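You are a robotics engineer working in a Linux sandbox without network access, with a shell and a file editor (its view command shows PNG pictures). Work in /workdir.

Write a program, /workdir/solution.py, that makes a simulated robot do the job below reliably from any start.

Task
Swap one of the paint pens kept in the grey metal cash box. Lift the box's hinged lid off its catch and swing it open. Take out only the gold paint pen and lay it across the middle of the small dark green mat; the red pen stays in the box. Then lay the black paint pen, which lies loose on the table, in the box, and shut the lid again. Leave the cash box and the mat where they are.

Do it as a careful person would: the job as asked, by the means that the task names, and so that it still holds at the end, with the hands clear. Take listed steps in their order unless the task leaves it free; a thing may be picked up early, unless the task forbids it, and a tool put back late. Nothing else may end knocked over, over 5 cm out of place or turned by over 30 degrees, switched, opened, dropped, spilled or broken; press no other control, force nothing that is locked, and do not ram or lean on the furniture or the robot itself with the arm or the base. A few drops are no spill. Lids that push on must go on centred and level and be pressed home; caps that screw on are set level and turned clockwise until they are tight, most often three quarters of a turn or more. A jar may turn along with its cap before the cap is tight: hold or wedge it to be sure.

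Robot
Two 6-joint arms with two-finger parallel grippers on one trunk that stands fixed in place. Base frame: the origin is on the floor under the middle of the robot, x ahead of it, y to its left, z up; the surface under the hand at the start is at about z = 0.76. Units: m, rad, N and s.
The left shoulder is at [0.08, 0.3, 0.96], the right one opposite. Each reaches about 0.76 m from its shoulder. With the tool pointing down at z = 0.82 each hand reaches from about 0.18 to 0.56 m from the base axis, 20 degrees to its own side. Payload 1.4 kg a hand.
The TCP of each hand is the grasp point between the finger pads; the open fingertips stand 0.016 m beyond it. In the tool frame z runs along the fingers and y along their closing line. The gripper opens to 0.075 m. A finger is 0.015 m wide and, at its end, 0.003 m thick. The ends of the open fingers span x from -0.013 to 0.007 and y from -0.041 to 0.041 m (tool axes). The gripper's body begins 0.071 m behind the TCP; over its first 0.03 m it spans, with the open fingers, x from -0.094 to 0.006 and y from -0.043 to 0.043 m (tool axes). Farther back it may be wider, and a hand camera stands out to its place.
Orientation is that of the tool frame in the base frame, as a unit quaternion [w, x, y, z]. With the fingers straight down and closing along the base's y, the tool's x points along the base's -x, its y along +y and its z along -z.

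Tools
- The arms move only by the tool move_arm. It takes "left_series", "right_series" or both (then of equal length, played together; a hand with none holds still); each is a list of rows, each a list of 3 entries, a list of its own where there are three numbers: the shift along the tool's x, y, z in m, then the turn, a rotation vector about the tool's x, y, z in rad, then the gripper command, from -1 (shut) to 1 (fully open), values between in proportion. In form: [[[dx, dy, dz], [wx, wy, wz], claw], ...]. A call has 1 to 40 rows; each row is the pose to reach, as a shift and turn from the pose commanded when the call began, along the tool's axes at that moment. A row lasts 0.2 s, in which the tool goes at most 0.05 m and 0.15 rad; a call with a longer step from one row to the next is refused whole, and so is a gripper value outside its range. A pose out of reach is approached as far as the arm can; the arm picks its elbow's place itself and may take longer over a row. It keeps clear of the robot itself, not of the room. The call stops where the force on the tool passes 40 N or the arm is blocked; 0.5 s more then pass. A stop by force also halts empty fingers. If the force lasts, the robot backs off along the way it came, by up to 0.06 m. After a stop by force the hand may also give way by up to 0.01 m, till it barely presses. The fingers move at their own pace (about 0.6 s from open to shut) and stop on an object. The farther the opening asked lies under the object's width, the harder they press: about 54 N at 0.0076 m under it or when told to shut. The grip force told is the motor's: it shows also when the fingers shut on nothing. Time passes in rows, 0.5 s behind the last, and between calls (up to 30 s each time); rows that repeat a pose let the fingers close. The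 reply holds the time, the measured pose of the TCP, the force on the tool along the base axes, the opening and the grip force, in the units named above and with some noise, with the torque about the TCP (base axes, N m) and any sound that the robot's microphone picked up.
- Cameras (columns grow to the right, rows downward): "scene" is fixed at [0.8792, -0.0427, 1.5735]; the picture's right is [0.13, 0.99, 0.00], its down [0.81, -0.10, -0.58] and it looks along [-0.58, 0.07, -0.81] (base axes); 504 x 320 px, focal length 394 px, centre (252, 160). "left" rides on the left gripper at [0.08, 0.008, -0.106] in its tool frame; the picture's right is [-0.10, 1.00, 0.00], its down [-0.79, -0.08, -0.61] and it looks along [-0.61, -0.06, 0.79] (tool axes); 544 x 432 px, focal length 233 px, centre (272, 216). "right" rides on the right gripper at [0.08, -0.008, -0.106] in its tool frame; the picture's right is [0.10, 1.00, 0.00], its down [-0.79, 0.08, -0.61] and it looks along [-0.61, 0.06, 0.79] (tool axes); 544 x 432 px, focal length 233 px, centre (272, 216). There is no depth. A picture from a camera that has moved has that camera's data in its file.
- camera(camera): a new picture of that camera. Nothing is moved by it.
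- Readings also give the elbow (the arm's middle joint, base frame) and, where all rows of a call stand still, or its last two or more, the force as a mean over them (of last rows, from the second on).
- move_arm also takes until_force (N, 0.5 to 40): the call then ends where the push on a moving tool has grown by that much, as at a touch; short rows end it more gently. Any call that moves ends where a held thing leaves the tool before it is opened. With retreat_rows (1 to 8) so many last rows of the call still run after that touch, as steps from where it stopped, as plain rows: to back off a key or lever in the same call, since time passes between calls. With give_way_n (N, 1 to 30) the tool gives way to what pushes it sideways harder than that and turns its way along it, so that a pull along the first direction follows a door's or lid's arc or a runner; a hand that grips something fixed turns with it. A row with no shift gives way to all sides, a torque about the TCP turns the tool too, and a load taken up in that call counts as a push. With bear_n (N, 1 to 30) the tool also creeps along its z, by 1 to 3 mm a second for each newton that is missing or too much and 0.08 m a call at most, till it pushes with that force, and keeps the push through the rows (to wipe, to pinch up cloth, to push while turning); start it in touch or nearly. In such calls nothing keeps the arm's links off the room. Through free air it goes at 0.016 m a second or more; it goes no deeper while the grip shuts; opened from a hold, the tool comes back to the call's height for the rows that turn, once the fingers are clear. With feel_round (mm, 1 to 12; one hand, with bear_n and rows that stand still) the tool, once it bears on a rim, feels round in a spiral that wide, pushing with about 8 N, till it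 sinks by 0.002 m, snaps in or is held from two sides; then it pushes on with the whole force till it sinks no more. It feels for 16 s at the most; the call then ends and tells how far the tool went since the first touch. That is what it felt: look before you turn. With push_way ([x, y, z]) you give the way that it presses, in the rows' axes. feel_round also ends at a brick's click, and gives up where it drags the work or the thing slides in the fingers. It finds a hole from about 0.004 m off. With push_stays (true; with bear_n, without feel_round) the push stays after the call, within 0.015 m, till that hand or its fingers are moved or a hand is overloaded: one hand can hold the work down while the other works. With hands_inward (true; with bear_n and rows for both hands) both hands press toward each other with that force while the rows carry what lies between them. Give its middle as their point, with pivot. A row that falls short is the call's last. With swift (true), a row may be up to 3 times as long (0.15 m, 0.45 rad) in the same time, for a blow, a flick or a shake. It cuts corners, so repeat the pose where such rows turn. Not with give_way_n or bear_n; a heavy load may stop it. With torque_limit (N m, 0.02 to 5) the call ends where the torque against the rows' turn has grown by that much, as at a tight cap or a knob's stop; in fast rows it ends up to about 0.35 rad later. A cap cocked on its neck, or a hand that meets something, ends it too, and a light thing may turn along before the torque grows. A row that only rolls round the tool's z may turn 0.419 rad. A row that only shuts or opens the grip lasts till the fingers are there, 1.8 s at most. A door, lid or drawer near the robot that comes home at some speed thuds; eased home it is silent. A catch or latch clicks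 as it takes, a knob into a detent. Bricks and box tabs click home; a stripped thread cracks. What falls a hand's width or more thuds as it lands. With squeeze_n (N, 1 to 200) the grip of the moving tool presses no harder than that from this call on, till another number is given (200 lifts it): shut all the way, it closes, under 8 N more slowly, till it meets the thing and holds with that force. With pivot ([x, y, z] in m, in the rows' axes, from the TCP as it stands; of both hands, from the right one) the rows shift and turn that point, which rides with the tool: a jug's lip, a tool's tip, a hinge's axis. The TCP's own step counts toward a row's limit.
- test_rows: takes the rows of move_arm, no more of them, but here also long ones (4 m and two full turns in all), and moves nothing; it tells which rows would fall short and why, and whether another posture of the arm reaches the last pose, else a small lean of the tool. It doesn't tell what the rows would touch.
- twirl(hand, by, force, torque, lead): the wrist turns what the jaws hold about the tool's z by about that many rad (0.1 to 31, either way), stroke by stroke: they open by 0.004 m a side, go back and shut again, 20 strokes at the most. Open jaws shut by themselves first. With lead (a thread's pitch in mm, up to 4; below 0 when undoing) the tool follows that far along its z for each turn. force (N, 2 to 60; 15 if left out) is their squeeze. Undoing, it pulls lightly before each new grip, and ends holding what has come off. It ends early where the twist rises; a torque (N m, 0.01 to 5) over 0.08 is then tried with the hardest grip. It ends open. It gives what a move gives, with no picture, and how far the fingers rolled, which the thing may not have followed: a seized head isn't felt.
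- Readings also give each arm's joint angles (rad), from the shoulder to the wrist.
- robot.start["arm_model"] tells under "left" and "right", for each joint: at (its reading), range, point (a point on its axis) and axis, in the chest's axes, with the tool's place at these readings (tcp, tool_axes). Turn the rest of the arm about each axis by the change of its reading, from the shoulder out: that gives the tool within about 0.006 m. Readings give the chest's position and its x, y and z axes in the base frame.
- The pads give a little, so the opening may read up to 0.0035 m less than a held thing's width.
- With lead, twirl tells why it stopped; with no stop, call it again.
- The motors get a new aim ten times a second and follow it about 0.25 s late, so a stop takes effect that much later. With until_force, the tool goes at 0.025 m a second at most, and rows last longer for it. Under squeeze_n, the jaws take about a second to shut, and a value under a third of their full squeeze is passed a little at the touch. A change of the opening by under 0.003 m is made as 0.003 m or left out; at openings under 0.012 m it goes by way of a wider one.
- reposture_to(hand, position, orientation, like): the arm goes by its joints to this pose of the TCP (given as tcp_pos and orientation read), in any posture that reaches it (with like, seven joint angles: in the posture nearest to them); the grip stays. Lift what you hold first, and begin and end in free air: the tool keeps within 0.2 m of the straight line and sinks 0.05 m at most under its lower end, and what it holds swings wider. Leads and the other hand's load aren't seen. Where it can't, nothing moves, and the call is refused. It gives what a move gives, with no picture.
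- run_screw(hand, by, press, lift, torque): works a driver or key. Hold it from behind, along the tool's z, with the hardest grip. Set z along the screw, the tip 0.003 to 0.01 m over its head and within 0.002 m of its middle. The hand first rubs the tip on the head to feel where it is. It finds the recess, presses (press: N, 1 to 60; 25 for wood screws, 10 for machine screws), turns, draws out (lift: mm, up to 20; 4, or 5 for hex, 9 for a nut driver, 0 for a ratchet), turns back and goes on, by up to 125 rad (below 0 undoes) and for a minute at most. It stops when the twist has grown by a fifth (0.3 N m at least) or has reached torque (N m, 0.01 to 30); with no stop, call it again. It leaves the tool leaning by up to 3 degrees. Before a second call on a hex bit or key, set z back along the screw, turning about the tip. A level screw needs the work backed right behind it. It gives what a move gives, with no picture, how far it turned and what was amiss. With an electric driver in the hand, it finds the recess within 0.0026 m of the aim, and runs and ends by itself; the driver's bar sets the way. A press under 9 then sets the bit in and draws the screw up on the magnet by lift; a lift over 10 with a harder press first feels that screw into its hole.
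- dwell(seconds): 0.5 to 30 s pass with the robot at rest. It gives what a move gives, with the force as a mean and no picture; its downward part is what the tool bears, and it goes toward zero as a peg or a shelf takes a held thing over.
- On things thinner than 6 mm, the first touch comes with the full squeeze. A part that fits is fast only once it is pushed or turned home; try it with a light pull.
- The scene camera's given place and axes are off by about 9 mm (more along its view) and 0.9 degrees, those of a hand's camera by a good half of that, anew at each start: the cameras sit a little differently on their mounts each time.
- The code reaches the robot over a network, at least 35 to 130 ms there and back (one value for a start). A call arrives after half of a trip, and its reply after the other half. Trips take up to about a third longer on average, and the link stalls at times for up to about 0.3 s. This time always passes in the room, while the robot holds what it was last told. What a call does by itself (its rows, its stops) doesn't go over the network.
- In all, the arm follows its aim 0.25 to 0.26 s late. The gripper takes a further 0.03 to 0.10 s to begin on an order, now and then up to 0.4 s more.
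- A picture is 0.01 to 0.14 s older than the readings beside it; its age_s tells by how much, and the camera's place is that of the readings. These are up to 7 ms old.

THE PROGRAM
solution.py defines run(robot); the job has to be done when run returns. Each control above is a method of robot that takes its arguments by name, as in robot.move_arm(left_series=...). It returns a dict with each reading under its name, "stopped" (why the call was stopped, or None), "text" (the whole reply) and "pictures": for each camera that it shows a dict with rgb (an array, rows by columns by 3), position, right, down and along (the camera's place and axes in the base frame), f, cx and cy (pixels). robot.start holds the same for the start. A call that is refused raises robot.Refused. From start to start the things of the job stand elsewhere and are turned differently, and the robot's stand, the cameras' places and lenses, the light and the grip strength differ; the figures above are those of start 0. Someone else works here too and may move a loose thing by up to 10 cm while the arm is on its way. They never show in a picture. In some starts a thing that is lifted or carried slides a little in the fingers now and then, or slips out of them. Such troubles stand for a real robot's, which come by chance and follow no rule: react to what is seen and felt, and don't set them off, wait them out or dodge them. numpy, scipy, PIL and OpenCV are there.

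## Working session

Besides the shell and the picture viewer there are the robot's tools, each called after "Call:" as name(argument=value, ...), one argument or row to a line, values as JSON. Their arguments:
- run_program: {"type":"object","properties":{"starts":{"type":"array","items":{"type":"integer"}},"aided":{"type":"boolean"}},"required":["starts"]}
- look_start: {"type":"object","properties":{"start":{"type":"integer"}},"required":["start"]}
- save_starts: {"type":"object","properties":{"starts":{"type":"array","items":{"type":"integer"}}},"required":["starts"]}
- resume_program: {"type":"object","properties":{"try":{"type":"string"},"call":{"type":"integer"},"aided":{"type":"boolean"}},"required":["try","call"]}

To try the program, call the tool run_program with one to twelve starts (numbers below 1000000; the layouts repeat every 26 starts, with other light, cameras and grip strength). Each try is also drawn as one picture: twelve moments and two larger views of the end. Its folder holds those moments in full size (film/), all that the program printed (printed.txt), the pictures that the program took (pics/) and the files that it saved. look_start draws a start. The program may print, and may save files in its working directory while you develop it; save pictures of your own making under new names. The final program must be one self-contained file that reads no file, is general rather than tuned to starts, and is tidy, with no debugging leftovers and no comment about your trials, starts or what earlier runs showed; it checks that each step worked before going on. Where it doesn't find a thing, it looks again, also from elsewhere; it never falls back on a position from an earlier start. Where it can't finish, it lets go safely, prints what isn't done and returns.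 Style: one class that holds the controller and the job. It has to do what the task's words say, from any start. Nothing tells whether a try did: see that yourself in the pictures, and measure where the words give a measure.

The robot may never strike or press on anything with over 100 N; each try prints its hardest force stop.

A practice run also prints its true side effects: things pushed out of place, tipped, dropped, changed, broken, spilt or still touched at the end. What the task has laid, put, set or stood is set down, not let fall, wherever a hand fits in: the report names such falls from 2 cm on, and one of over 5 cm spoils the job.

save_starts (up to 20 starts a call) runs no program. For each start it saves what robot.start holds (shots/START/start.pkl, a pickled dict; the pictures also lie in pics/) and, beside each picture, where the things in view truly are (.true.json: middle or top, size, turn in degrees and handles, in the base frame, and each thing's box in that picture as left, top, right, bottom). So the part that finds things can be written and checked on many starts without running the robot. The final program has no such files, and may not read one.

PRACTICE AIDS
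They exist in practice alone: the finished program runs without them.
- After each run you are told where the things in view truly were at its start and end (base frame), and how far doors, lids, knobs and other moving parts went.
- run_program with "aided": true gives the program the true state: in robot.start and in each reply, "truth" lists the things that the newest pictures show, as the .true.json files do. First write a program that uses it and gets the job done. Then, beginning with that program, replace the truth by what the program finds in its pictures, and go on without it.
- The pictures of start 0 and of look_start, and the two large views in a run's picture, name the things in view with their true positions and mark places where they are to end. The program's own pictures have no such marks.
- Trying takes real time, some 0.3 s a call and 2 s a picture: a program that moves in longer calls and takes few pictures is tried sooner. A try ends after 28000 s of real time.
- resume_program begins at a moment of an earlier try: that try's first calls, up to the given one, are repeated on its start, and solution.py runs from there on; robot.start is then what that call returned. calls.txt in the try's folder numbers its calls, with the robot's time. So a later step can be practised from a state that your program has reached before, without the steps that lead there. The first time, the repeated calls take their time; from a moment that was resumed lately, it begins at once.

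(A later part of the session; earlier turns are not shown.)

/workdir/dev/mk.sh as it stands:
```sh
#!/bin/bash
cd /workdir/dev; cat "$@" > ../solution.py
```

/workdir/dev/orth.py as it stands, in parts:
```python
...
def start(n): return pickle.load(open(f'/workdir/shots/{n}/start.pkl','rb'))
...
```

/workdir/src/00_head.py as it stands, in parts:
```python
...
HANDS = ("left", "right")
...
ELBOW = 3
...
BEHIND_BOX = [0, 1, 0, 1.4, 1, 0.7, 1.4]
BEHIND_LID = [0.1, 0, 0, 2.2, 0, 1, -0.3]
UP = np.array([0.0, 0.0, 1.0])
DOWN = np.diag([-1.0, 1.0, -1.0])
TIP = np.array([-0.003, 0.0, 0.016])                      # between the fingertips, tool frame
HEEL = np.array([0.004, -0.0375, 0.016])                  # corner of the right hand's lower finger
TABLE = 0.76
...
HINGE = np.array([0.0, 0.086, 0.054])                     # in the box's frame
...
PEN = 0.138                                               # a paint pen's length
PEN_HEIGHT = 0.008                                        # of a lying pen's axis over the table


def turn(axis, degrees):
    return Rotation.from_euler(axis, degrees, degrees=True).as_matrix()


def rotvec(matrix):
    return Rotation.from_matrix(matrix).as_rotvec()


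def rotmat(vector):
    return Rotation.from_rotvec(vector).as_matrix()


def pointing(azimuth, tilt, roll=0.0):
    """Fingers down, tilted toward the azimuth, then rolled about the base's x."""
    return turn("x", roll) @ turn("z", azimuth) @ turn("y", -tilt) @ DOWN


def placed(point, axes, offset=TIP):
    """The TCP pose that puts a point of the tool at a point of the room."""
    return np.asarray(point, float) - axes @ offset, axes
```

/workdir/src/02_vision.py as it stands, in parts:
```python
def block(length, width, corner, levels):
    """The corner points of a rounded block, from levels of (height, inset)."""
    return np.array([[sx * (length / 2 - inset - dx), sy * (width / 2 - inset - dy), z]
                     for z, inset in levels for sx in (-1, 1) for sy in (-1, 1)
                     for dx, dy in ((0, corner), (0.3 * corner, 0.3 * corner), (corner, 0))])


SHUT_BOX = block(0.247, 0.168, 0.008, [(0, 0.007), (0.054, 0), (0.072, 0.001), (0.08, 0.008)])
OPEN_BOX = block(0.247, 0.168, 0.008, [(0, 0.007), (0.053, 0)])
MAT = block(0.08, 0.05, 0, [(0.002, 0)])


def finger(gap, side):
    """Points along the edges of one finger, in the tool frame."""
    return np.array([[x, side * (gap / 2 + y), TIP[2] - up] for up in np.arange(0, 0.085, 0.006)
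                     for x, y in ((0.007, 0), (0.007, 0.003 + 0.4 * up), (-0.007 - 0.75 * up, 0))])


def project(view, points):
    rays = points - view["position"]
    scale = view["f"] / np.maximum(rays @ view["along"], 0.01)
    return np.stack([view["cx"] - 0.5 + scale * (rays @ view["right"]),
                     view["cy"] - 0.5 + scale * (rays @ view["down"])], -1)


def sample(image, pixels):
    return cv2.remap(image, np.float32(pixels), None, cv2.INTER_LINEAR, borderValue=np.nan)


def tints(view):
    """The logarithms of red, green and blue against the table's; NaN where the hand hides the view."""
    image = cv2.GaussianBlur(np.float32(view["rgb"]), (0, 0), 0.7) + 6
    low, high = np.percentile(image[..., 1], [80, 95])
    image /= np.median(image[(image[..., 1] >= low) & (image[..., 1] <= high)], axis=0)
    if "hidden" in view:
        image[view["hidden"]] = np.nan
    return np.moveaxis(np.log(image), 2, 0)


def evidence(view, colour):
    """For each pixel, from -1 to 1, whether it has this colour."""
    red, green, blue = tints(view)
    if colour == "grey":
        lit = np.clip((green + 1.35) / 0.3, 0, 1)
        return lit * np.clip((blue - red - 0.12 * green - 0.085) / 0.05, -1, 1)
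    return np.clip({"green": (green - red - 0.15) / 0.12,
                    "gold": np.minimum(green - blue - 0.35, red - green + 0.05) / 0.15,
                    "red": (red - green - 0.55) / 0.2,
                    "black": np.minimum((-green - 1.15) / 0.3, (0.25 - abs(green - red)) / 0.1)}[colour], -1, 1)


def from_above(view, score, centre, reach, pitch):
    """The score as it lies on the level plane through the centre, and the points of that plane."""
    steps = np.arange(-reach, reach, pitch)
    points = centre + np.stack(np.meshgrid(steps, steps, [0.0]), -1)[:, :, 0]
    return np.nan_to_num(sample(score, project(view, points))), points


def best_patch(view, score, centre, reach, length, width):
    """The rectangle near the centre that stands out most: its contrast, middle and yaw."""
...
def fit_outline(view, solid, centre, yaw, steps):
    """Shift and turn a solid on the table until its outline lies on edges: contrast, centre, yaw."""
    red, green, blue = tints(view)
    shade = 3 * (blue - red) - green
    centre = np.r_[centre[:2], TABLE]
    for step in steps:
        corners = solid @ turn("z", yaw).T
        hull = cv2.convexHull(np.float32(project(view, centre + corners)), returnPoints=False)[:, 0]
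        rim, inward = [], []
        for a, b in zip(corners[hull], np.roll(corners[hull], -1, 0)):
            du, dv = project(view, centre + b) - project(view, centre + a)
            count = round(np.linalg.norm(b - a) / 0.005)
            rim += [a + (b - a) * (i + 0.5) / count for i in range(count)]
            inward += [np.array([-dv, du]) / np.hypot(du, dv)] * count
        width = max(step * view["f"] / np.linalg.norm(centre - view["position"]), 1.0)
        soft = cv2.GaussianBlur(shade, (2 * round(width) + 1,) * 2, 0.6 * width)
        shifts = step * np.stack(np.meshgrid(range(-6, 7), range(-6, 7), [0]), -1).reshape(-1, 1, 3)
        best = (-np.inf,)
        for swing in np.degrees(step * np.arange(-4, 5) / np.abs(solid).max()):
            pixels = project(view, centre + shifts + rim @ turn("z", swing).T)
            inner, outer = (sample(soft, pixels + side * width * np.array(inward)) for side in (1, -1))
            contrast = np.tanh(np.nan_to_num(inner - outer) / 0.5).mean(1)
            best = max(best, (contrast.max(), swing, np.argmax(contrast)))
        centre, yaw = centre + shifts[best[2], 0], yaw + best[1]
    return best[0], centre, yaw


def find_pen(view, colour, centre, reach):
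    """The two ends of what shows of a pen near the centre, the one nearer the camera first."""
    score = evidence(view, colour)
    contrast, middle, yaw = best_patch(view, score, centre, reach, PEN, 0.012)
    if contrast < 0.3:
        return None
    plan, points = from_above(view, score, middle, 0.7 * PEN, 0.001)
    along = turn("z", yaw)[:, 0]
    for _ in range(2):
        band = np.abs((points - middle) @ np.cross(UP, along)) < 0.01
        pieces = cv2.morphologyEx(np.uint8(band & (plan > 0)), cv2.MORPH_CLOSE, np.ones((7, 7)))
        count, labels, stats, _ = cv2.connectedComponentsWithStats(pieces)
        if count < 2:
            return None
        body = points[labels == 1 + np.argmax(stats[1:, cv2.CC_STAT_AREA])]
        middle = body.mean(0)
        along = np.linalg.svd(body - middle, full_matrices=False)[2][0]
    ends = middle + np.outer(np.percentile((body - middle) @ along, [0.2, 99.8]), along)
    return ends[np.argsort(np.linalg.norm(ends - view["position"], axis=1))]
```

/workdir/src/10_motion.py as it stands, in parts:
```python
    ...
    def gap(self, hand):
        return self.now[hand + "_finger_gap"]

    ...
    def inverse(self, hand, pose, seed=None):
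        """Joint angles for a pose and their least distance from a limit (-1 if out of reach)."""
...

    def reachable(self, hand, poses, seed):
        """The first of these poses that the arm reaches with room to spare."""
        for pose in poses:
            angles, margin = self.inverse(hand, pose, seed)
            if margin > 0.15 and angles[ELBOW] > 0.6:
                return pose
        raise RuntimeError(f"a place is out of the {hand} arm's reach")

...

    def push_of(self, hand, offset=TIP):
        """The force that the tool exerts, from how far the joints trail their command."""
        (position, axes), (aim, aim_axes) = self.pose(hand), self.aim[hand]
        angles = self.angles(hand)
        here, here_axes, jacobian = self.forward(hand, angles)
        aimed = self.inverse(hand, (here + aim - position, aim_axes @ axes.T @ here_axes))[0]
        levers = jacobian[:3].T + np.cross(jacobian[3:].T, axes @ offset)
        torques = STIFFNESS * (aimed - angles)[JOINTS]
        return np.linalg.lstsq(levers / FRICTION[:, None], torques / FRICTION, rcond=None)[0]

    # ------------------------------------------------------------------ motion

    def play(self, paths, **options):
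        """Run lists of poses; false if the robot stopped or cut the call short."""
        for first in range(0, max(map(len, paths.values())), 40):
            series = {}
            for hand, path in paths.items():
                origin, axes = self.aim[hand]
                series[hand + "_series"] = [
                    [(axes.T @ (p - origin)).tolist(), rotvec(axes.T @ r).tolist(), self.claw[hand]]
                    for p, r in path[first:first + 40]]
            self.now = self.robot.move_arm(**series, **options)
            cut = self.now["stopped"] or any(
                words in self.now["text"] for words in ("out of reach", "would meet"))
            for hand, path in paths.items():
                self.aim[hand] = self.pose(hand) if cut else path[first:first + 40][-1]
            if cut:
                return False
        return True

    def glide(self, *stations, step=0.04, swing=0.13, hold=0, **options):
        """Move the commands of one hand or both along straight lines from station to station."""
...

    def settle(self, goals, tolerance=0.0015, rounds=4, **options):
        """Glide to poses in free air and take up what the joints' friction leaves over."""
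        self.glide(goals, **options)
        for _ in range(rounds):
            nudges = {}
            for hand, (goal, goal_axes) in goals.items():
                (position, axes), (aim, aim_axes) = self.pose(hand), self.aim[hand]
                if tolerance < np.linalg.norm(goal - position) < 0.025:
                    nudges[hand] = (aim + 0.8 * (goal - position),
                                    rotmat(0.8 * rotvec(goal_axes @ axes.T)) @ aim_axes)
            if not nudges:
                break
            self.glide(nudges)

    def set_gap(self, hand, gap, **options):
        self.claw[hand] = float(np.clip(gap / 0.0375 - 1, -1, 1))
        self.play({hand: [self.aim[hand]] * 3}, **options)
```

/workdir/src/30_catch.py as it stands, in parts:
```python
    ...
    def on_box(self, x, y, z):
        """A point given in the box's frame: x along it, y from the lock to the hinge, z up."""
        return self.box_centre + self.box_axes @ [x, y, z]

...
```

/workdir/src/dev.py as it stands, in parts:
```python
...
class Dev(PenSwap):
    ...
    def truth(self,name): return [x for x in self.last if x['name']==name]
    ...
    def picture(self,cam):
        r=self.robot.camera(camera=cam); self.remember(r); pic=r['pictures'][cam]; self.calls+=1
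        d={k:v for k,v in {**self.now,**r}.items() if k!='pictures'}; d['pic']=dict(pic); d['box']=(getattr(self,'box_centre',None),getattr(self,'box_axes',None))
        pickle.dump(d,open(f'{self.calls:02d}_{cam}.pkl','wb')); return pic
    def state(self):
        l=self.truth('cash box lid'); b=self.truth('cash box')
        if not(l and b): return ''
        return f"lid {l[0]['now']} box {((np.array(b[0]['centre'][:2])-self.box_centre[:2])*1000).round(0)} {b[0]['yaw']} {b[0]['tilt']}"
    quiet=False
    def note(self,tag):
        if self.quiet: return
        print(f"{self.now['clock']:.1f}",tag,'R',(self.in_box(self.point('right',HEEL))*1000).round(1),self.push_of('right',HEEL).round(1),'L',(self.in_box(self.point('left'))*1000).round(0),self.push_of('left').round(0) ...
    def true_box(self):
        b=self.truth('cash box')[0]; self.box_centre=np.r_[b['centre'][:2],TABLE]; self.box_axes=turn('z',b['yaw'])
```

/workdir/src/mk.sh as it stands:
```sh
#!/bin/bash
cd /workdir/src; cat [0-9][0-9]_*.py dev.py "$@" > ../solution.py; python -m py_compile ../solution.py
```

View /workdir/pics/v.png

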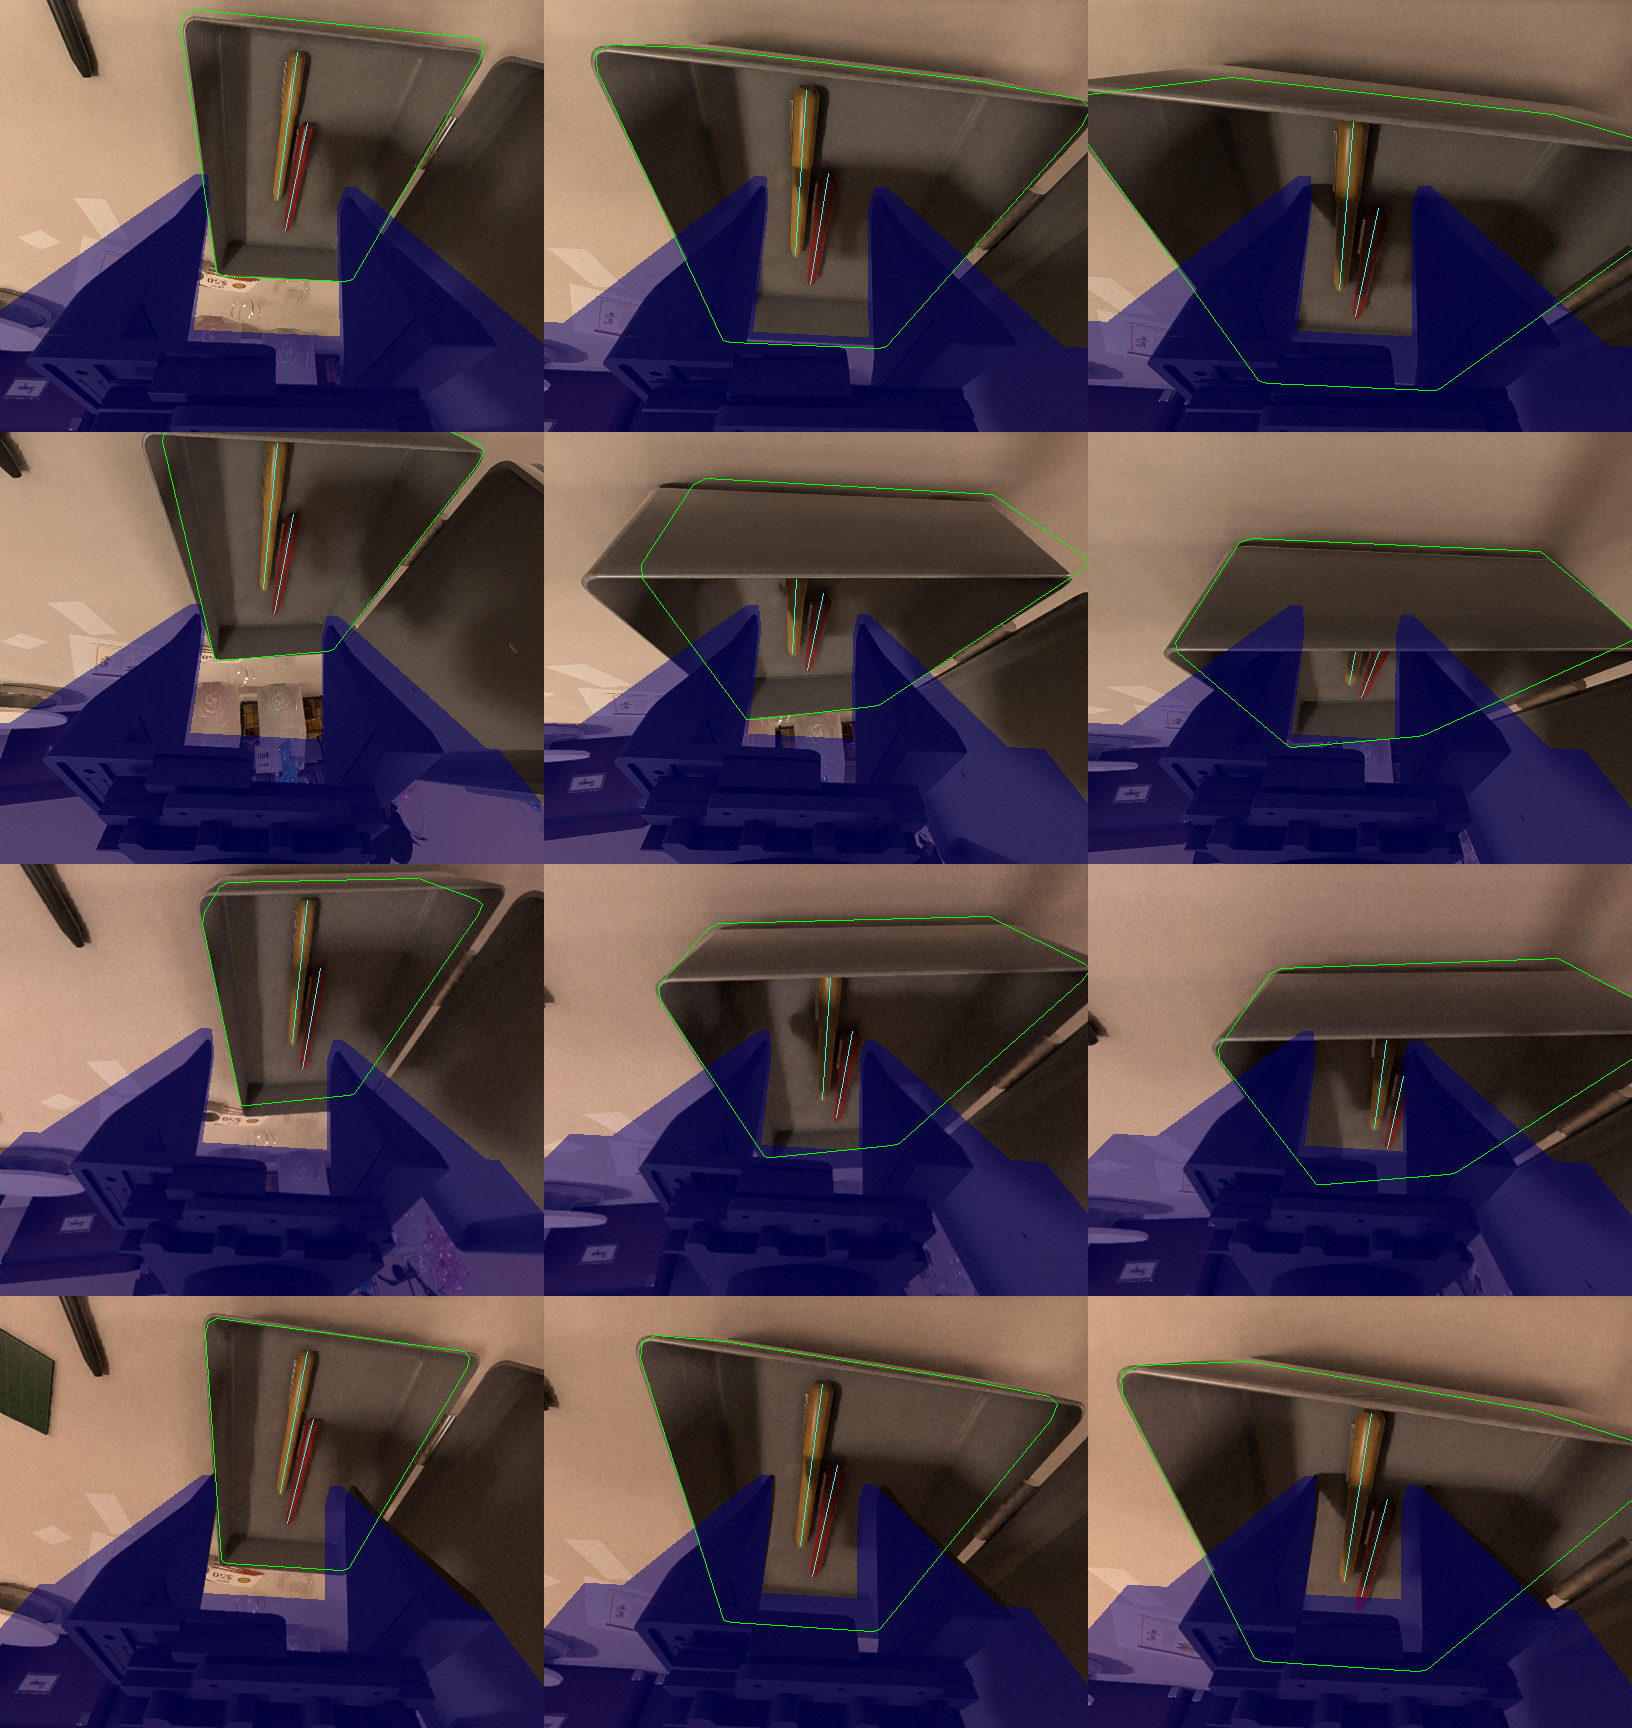

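```bash
cd /workdir/src; python - <<'E'
s=open('00_head.py').read()
s=s.replace('''    """Fingers down, tilted toward the azimuth, then rolled about the base's x."""
    return turn("x", roll) @ turn("z", azimuth) @ turn("y", -tilt) @ DOWN
''','''    """Fingers down, tilted toward the azimuth, then rolled about that direction."""
    return turn("z", azimuth) @ turn("x", roll) @ turn("y", -tilt) @ DOWN


def azimuth_of(vector):
    return np.degrees(np.arctan2(vector[1], vector[0]))


def distance_to(ends, points):
    """How far points lie from the stretch between two ends, seen from above."""
    along, rays = (ends[1] - ends[0])[:2], (points - ends[0])[..., :2]
    share = np.clip(rays @ along / (along @ along), 0, 1)
    return np.linalg.norm(rays - share[..., None] * along, axis=-1)
''')
s=s.replace('''BEHIND_LID = [0.1, 0, 0, 2.2, 0, 1, -0.3]
''','''BEHIND_LID = [0.1, 0, 0, 2.2, 0, 1, -0.3]
OVER_TABLE = [0.4, 0.8, 0, 1.4, 1, 1.5, 0.4]
SHOULDER = np.array([0.08, -0.3, 0.96])                   # the right one
''')
s=s.replace('''PEN_HEIGHT = 0.008                                        # of a lying pen's axis over the table
''','''PEN_LEVEL = TABLE + 0.008                                 # the height of a lying pen's axis
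PEN_GAP = 0.038                                           # the opening in which a pen is taken
STUB = 0.03                                               # how much of a held pen sticks out behind
CARRY = TABLE + 0.095                                     # the fingertips' height over the box's walls
BENCH = np.array([0.45, -0.1, PEN_LEVEL])                 # the middle of where things may lie
VANTAGES = [(0.36, -0.14), (0.36, -0.32), (0.5, -0.3), (0.5, -0.14)]
''')
open('00_head.py','w').write(s)

s=open('02_vision.py').read()
s=s.replace('''MAT = block(0.08, 0.05, 0, [(0.002, 0)])
''','''MAT = block(0.08, 0.05, 0, [(0.002, 0)])
PLATE = np.array([[x, y, z] for x in (-0.094, 0.008) for y in (-0.075, 0.075) for z in (-0.062, -0.1)])
''')
a=s.index('def tints'); b=s.index('def from_above')
s=s[:a]+'''def tints(view):
    """The logarithms of red, green and blue against those of the table."""
    image = cv2.GaussianBlur(np.float32(view["rgb"]), (0, 0), 0.7) + 6
    low, high = np.percentile(image[..., 1], [80, 95])
    table = np.median(image[(image[..., 1] >= low) & (image[..., 1] <= high)], axis=0)
    return np.moveaxis(np.log(image / table), 2, 0)


def unhidden(view, image):
    return np.float32(np.where(view.get("hidden", False), np.nan, image))


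def evidence(view, colour):
    """For each pixel, from -1 to 1, whether it has this colour."""
    red, green, blue = tints(view)
    if colour == "grey":
        score = np.clip((blue - red - 0.12 * green - 0.085) / 0.05, -1, 1) * np.clip(green / 0.3 + 4.5, 0, 1)
    elif colour == "green":
        score = (green - red - 0.15) / 0.12
    elif colour == "gold":
        score = np.minimum(green - blue - 0.35, red - green + 0.05) / 0.15
    elif colour == "red":
        score = (red - green - 0.55) / 0.2
    else:
        against = cv2.morphologyEx(green, cv2.MORPH_BLACKHAT, np.ones((31, 31)))
        score = np.min([-green - 1.1, against - 0.45, 0.6 - 2 * abs(green - red)], axis=0) / 0.2
    return unhidden(view, np.clip(score, -1, 1))


'''+s[b:]
s=s.replace("shade = 3 * (blue - red) - green","shade = unhidden(view, 3 * (blue - red) - green)")
s=s.replace('''def find_pen(''','''def find_box(view, centre, reach):
    """The shut cash box's centre and yaw."""
    contrast, middle, yaw = best_patch(view, evidence(view, "grey"), np.r_[centre[:2], TABLE + 0.075],
                                       reach, 0.25, 0.17)
    return fit_outline(view, SHUT_BOX, middle, yaw, (0.005, 0.002))[1:] if contrast > 0.25 else None


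def find_mat(view, centre, reach):
    """The two ends of the mat's short middle line."""
    contrast, middle, yaw = best_patch(view, evidence(view, "green"), np.r_[centre[:2], TABLE],
                                       reach, 0.08, 0.05)
    if contrast < 0.25:
        return None
    _, middle, yaw = fit_outline(view, MAT, middle, yaw, (0.002, 0.001))
    return middle + np.outer([-0.025, 0.025], turn("z", yaw)[:, 1])


def find_pen(''')
open('02_vision.py','w').write(s)

s=open('10_motion.py').read()
s=s.replace('''    def reachable(self, hand, poses, seed):
        """The first of these poses that the arm reaches with room to spare."""
        for pose in poses:
            angles, margin = self.inverse(hand, pose, seed)
            if margin > 0.15 and angles[ELBOW] > 0.6:
                return pose
''','''    def reaches(self, hand, pose, seed):
        angles, margin = self.inverse(hand, pose, seed)
        return margin > 0.15 and angles[ELBOW] > 0.6

    def reachable(self, hand, poses, seed):
        """The first of these poses that the arm reaches with room to spare."""
        for pose in poses:
            if self.reaches(hand, pose, seed):
                return pose
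''')
a=s.index('    def push_of'); b=s.index('    # ------------------------------------------------------------------ motion')
push_of=s[a:b]; s=s[:a]+s[b:]
s=s.replace('''            cut = self.now["stopped"]''','''            self.clicked |= "click" in self.now["text"]
            cut = self.now["stopped"]''')
a=s.index('    def settle'); b=s.index('    def set_gap')
s=s[:a]+'''    def leading(self, hand, goal, gain=0.8):
        """The command for a pose nearby that takes up how far the arm now trails its command."""
        (position, axes), (aim, aim_axes) = self.pose(hand), self.aim[hand]
        return aim + gain * (goal[0] - position), rotmat(gain * rotvec(goal[1] @ axes.T)) @ aim_axes

    def settle(self, goals, tolerance):
        """Glide to poses in free air and take up what the joints' friction leaves over."""
        self.glide(goals)
        for _ in range(4):
            nudges = {hand: self.leading(hand, goal) for hand, goal in goals.items()
                      if tolerance < np.linalg.norm(goal[0] - self.pose(hand)[0]) < 0.025}
            if not nudges:
                break
            self.glide(nudges)

'''+s[b:]
open('10_motion.py','w').write(s)
d=open('dev.py').read()
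if 'def push_of' not in d: d=d.replace('    quiet=False\n',push_of+'    quiet=False\n')
open('dev.py','w').write(d)
E
cat > 05_class.py <<'E'
class PenSwap:
    def __init__(self, robot):
        self.robot = robot
        self.now = robot.start
        self.model = robot.start["arm_model"]
        self.aim = {hand: self.pose(hand) for hand in HANDS}
        self.claw = {hand: 1.0 for hand in HANDS}
        self.rest = {hand: placed([0.3, side * 0.34, TABLE + 0.16], DOWN) for hand, side in zip(HANDS, (1, -1))}
        self.mount = np.zeros(3)                          # correction of the right camera's place
        self.skew = np.zeros(3)                           # correction of the scene camera's place
        self.box_centre, self.box_axes = None, None
        self.tray = None                                  # the open box as the right camera sees it
        self.front, self.rear = None, None                # where the hands clamp the box
        self.seen = {}                                    # the ends of each pen and of the mat
        self.tilt, self.stub = 0, STUB                    # how the pen is held
        self.clicked = False

E
cat > 20_sight.py <<'E'
    # ------------------------------------------------------------------ sight

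    def picture(self, camera):
        return dict(self.robot.camera(camera=camera)["pictures"][camera])

    def scene_view(self):
        view = self.picture("scene")
        view["position"] = view["position"] + self.skew
        return view

    def hand_view(self):
        """A picture from the right hand, its camera's place corrected and the gripper masked."""
        view = self.picture("right")
        position, axes = self.pose("right")
        view["position"] = view["position"] + axes @ self.mount
        hidden = np.zeros(view["rgb"].shape[:2], np.uint8)
        for part in (finger(self.gap("right"), -1), finger(self.gap("right"), 1), PLATE):
            cv2.fillConvexPoly(hidden, cv2.convexHull(np.int32(project(view, position + part @ axes.T))), 1)
        view["hidden"] = cv2.dilate(hidden, np.ones((7, 7))) > 0
        return view

    def fit_mount(self, view, dark):
        """Correct the right camera's place by where the open fingertips show; true if they fit."""
        position, axes = self.pose("right")
        tips = position + np.array([[0.003, -0.039, TIP[2]], [0.003, 0.039, TIP[2]]]) @ axes.T
        labels = cv2.connectedComponents(np.uint8(dark))[1]
        shown = []
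        for u, v in np.int32(project(view, tips)):
            window = labels[v - 30:v + 45, u - 30:u + 30]
            if not window[-5:].any():
                return False
            rows, columns = np.nonzero(window == 1 + np.bincount(window[-5:].ravel())[1:].argmax())
            shown.append([u - 30 + columns[rows < rows.min() + 3].mean(), v - 30.5 + rows.min()])
        fit = least_squares(lambda shift: (project(view, tips - axes @ shift) - shown).ravel(), np.zeros(3))
        if np.abs(fit.fun).max() > 2 or np.linalg.norm(fit.x) > 0.035:
            return False
        self.mount = fit.x
        return True

    def sight_fingers(self):
        """Draw the hands back, and tell the right fingers from the changing ground behind them."""
        dark = tints(self.robot.start["pictures"]["right"])[1] < -1.1
        for shift in ([0, 0, 0], [0.05, 0.08, 0], [0.1, -0.04, 0]):
            self.glide({**self.rest, "right": (self.rest["right"][0] + shift, DOWN)})
            view = self.picture("right")
            dark &= tints(view)[1] < -1.1
            if self.fit_mount(view, dark):
                return

    def hover(self, point, axes):
        """Bring the right fingertips to a point, passing over the box's walls on the way."""
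        here, goal = self.point("right"), placed(point, axes)
        stations = [goal]
        if np.linalg.norm((point - here)[:2]) > 0.03 or np.linalg.norm(rotvec(axes @ self.aim["right"][1].T)) > 0.3:
            if here[2] < CARRY - 0.02:
                position, upright = self.aim["right"]
                if not self.glide({"right": (position + (CARRY - here[2]) * UP, upright)}):
                    return False
            if point[2] < CARRY:
                stations.insert(0, placed([*point[:2], CARRY], axes))
        return self.glide(*[{"right": station} for station in stations])

    def vantage(self, point, height):
        """The most upright pose of the right hand in which its camera sees round a point."""
        return self.reachable("right", [
            placed([point[0] - 0.003 * (tilt - 5), point[1], TABLE + height], pointing(0, tilt, tilt / 3))
            for tilt in range(0, 50, 5)], OVER_TABLE)

    def look_at(self, point, height=0.12):
        self.claw["right"] = 1.0 if not self.holding() else self.claw["right"]
        position, axes = self.vantage(point, height)
        self.hover(position + axes @ TIP, axes)
        return self.hand_view()

    def locate_box(self):
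        """Find the shut box from afar, then place it from close above."""
        afar = find_box(self.picture("scene"), BENCH + [0, 0.15, 0], 0.3)
        guesses = [] if afar is None else [afar[0]]
        guesses += [np.array([0.48, y, TABLE]) for y in (0.0, 0.12)]
        for guess in guesses:
            for _ in range(3):
                near = find_box(self.look_at(guess + [-0.05, -0.02, 0], 0.145), guess, 0.13)
                if near is None:
                    break
                moved, (guess, yaw) = np.linalg.norm(near[0] - guess), near
                if moved < 0.03:
                    if afar is not None and np.linalg.norm(guess - afar[0]) < 0.06 and abs(yaw - afar[1]) < 8:
                        self.skew, yaw = guess - afar[0], afar[1]
                    self.box_centre, self.box_axes = guess, turn("z", yaw)
                    return
        raise RuntimeError("the cash box is not to be seen")

    def spot(self, thing, view, centre, reach):
        """Look for a pen or the mat in one picture, and note where it is."""
        centre = np.r_[centre[:2], PEN_LEVEL]
        ends = find_mat(view, centre, reach) if thing == "mat" else find_pen(view, thing, centre, reach)
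        if ends is not None:
            self.seen[thing] = ends
        return ends is not None

    def middle(self, thing):
        return self.seen[thing].mean(0)

    def look_into_box(self):
        """Place the open box and the red pen as the right camera sees them; gives the picture."""
        view = self.look_at(self.on_box(-0.04, -0.02, 0))
        if self.spot("red", view, self.box_centre, 0.1):
            _, centre, yaw = fit_outline(view, OPEN_BOX, self.box_centre,
                                         azimuth_of(self.box_axes[:, 0]), (0.004, 0.002))
            self.tray = centre, turn("z", yaw)
        return view

    def in_tray(self, points, margin=0.0):
        x, y, _ = np.abs((points - self.tray[0]) @ self.tray[1]).T
        return np.all((x < 0.121 + margin) & (y < 0.081 + margin))

    def confirm(self, thing):
        """Look from above at where a thing was seen last; gives the picture if it shows there."""
        for _ in range(3):
            guess = self.middle(thing)
            view = self.look_into_box() if self.in_tray(guess) else self.look_at(guess)
            if not self.spot(thing, view, guess, 0.14):
                return None
            if np.linalg.norm(self.middle(thing) - guess) < 0.04:
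                break
        return view

    def survey(self, thing):
        """Find a thing where it was, else anywhere; gives a picture of it from above."""
        looks = [self.scene_view, self.look_into_box]
        looks += [lambda place=place: self.look_at(place, 0.18) for place in VANTAGES]
        looks += [lambda: self.hover(self.rest["right"][0], DOWN) and self.scene_view()]
        view = self.confirm(thing) if thing in self.seen else None
        for look in looks:
            if view is not None:
                break
            wide = look()
            if wide and self.spot(thing, wide, BENCH, 0.33):
                view = self.confirm(thing)
        if view is None:
            raise RuntimeError(f"the {thing}{' pen' * (thing != 'mat')} is not to be seen")
        return view

E
cat > 50_pens.py <<'E'
    # ------------------------------------------------------------------ the pens

    def holding(self):
        return self.claw["right"] == -1.0 and 0.006 < self.gap("right") < 0.02

    def room(self, points):
        """How far points stay from the box's walls and its open lid, the least along the last axis."""
        local = (points - self.tray[0]) @ self.tray[1]
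        x, y, z = np.moveaxis(local, -1, 0)
        walls = np.hypot(np.maximum(abs(x) - 0.121, abs(y) - 0.081), np.maximum(z - 0.053, 0))
        on_lid = (local - HINGE) @ turn("x", -105) - [0, -0.086, 0.013]
        lid = np.linalg.norm(np.maximum(abs(on_lid) - [0.121, 0.083, 0.01], 0), axis=-1)
        return np.minimum(walls, lid).min(-1) - 0.003

    def clearance(self, tips, axes, gap, pen=None):
        """The room round the hand, and the pen in it, with the fingertips at each of these points."""
        hand = (np.r_[finger(gap, -1), finger(gap, 1), PLATE] - TIP) @ axes.T
        low = (np.array([[x, y, TIP[2]] for x in (-0.013, -0.003, 0.007)
                         for y in np.linspace(-1, 1, 7) * (gap / 2 + 0.003)]) - TIP) @ axes.T
        if pen is not None:
            hand, low = np.r_[hand, pen], np.r_[low, pen]
        return np.minimum(self.room(tips[:, None] + hand),
                          distance_to(self.seen["red"], tips[:, None] + low).min(1) - 0.007)

    def cheapest(self, choices):
        """Of (cost, fingertips, azimuth, tilt, roll), the cheapest one within reach."""
        for _, point, *angles in sorted(choices, key=lambda choice: choice[0]):
            axes = pointing(*angles)
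            if all(self.reaches("right", placed([point[0], point[1], z], axes), OVER_TABLE) for z in (TABLE, CARRY)):
                return point, axes, angles
        raise RuntimeError("a pen's place is out of the right arm's reach")

    @staticmethod
    def strain(point, azimuth, tilt, roll):
        """A small cost for holding the hand turned and aslant."""
        turned = (azimuth - azimuth_of(point - SHOULDER) + 180) % 360 - 180
        return 0.02 * abs(turned) + 0.1 * tilt + 0.15 * abs(roll)

    def plan_grip(self, colour, tilts):
        """Where to take a pen: near one end, clear of the red pen and of the box."""
        choices = []
        for first, last in (self.seen[colour], self.seen[colour][::-1]):
            length = np.linalg.norm(last - first)
            along = (last - first) / length
            unseen = max(0.93 * PEN - length, 0) * (first is self.seen[colour][0] or np.allclose(first, self.seen[colour][0]))
            stubs = np.arange(0.012 - unseen, length - 0.02, 0.002)
            tips = np.r_[first[:2], TABLE + 0.004] + np.outer(stubs, along)
            for tilt in tilts:
                for roll in (0, -8, 8, -16, 16):
                    angles = azimuth_of(along), tilt, roll
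                    costs = (60 * abs(stubs - STUB)
                             - 1000 * np.minimum(self.clearance(tips, pointing(*angles), PEN_GAP), 0.009))
                    best = np.argmin(costs)
                    choices.append((costs[best] + self.strain(tips[best], *angles), tips[best], *angles))
        return self.cheapest(choices)

    def pen_points(self, azimuth):
        """Points along the held pen, from the fingertips."""
        return np.outer(np.linspace(0, PEN, 15) - self.stub, turn("z", azimuth)[:, 0])

    def plan_on_mat(self):
        """Where to hold the pen for it to lie over the mat's middle, as squarely as there is room."""
        choices = []
        for aside in range(-180, 180, 10):
            azimuth = azimuth_of(self.seen["mat"][1] - self.seen["mat"][0]) + aside
            pen = self.pen_points(azimuth)
            point = self.middle("mat") - pen.mean(0) + 0.004 * UP
            for roll in (0, -8, 8):
                angles = azimuth, self.tilt, roll
                room = self.clearance(point[None], pointing(*angles), PEN_GAP, pen)[0]
                choices.append((0.3 * abs((aside + 90) % 180 - 90) - 1000 * min(room, 0.015)
                                + self.strain(point, *angles), point, *angles))
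        return self.cheapest(choices)

    def plan_in_box(self, tilts):
        """Where to hold the pen for it to lie along the box's floor, beside the red one."""
        centre, axes = self.tray
        azimuth = azimuth_of(axes[:, 0])
        choices = []
        for x in (-0.03, -0.02, 0.0):
            tips = centre + [[x - PEN / 2 + self.stub, y, 0.006] for y in np.arange(-0.06, 0.06, 0.002)] @ axes.T
            for tilt in tilts:
                for roll in (0, -6, 6, 12):
                    rooms = self.clearance(tips, pointing(azimuth, tilt, roll), 0.024, self.pen_points(azimuth))
                    best = np.argmax(rooms - 0.05 * (tips - centre) @ axes[:, 1])
                    choices.append((self.strain(tips[best], azimuth, tilt, roll) - 500 * min(rooms[best], 0.012),
                                    tips[best], azimuth, tilt, roll))
        return self.cheapest(choices)

    def sink(self, point, axes, height):
        """Lower the right fingertips straight toward a point, to a height; gives how far they sank."""
        before = self.point("right")[2]
        self.glide({"right": self.leading("right", placed([*point[:2], height], axes), 1.0)}, step=0.015)
        self.note(f"sink {(self.point('right') - point).round(4)}")
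        return before - self.point("right")[2]

    def touch_down(self, point, axes):
        """Sink by short steps until the hand bears; true if that is at the point's height."""
        stalls = 0
        while stalls < 2 and self.point("right")[2] > point[2] - 0.02:
            height = self.point("right")[2]
            step = np.clip(height - point[2] - 0.012, 0.005, 0.02)
            stalls = stalls + 1 if self.sink(point, axes, height - step) < 0.3 * step else 0
        return self.point("right")[2] < point[2] + 0.022

    def rise(self):
        position, axes = self.aim["right"]
        here = self.point("right")
        return self.glide({"right": placed([*here[:2], CARRY], self.pose("right")[1])}, step=0.02)

    def pick_up(self, colour, tilts):
        """Take a pen that has just been seen from above; true if it is then held clear."""
        self.claw["right"] = PEN_GAP / 0.0375 - 1
        point, axes, angles = self.plan_grip(colour, tilts)
        for _ in range(4):
            self.hover(np.r_[point[:2] + 0.012 * turn("z", angles[0])[:2, 0], TABLE + 0.065], axes)
            view = self.hand_view()
            if not self.spot(colour, view, self.middle(colour), 0.1):
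                return False
            if self.in_tray(point):
                self.spot("red", view, self.middle("red"), 0.03)
            before, (point, axes, angles) = (point, axes), self.plan_grip(colour, tilts)
            if np.linalg.norm(point - before[0]) < 0.02 and np.linalg.norm(rotvec(axes @ before[1].T)) < 0.25:
                break
        else:
            return False
        self.sink(point, axes, TABLE + 0.045)
        self.sink(point, axes, TABLE + 0.03)
        if not self.spot(colour, self.hand_view(), self.middle(colour), 0.03):
            return False
        first, last = self.seen[colour]
        across = np.cross(UP, last - first) / np.linalg.norm(last - first)
        aside = (first - point) @ across
        if abs(aside) > 0.012:
            return False
        if not self.touch_down(point + aside * across, axes):
            return False
        self.set_gap("right", 0.0, squeeze_n=20)
        self.note(f"grip {self.gap('right')} {self.now['right_grasp_force']}")
        if not self.holding():
            self.set_gap("right", PEN_GAP)
            return False
        self.tilt, self.stub = angles[1], STUB
        self.rise()
        return self.carrying(colour)

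    def carrying(self, colour):
        """Whether the pen is still held; it is looked for under the hand if it is lost."""
        position, axes = self.pose("right")
        self.seen[colour] = position + self.pen_points(azimuth_of(axes[:, 1]) - 90)[[0, -1]]
        return self.holding()

    def lay_down(self, colour, point, axes, gap):
        """Set the held pen down and draw the open fingers up off it."""
        landed = self.touch_down(point, axes)
        if self.carrying(colour) and landed:
            self.set_gap("right", gap)
        self.rise()

    def measure_stub(self, view, azimuth):
        """See how far the gold pen sticks out behind the fingers."""
        lengths = np.arange(0, PEN, 0.001)
        line = self.point("right") + 0.005 * UP - np.outer(lengths, turn("z", azimuth)[:, 0])
        shows = sample(evidence(view, "gold"), project(view, line)[None])[0] > 0
        if shows.sum() > 3:
            self.stub = lengths[shows].max()

    def lay_on_mat(self):
        point, axes, angles = self.plan_on_mat()
        height = CARRY
        for _ in range(6):
            self.hover(np.r_[point[:2], height], axes)
            if not self.carrying("gold"):
                return
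            view = self.hand_view()
            self.measure_stub(view, angles[0])
            if not self.spot("mat", view, self.middle("mat"), 0.13):
                self.survey("mat")
            before, (point, axes, angles) = (point, axes), self.plan_on_mat()
            steady = np.linalg.norm(point - before[0]) < 0.015 and np.linalg.norm(rotvec(axes @ before[1].T)) < 0.25
            if steady and height < CARRY:
                break
            height = TABLE + 0.035
        self.lay_down("gold", point, axes, PEN_GAP)

    def lay_in_box(self):
        point, axes, _ = self.plan_in_box([self.tilt])
        self.hover(np.r_[point[:2], CARRY], axes)
        if self.carrying("black"):
            self.spot("red", self.hand_view(), self.middle("red"), 0.04)
            point, axes, _ = self.plan_in_box([self.tilt])
            self.lay_down("black", point, axes, 0.024)

    def take_out_gold(self):
        """Move the gold pen until it lies over the middle of the mat."""
        for attempt in range(7):
            view = self.survey("gold")
            if not self.in_tray(self.middle("gold")) and self.spot("mat", view, self.middle("gold"), 0.05):
                off = np.linalg.norm((self.middle("gold") - self.middle("mat"))[:2])
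                self.note(f"off {off}")
                if off < 0.007 + 0.002 * attempt:
                    return
            if self.pick_up("gold", range(0, 35, 5)):
                self.lay_on_mat()
        raise RuntimeError("the gold pen does not get onto the middle of the mat")

    def put_in_black(self):
        """Move the black pen until it lies in the box."""
        for _ in range(7):
            self.survey("black")
            if self.in_tray(self.seen["black"], 0.006):
                return
            self.stub = STUB
            tilt = self.plan_in_box(range(0, 35, 5))[2][1]
            if self.pick_up("black", range(tilt, 35, 5)):
                self.lay_in_box()
        raise RuntimeError("the black pen does not get into the box")

E
cat > t10.py <<'E'
def run(robot):
    self=c=Dev(robot); c.quiet=True
    c.sight_fingers(); print('mount',c.mount*1000)
    c.locate_box(); b=c.truth('cash box')[0]
    print('box err',(c.box_centre[:2]-b['centre'][:2])*1000,azimuth_of(c.box_axes[:,0]),'skew',c.skew*1000)
E
./mk.sh t10.py; grep -n "def picture" -A4 dev.py
```

```text
24:    def picture(self,cam):
25-        r=self.robot.camera(camera=cam); self.remember(r); pic=r['pictures'][cam]; self.calls+=1
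26-        d={k:v for k,v in {**self.now,**r}.items() if k!='pictures'}; d['pic']=dict(pic); d['box']=(getattr(self,'box_centre',None),getattr(self,'box_axes',None))
27-        pickle.dump(d,open(f'{self.calls:02d}_{cam}.pkl','wb')); return pic
28-    def state(self):
```

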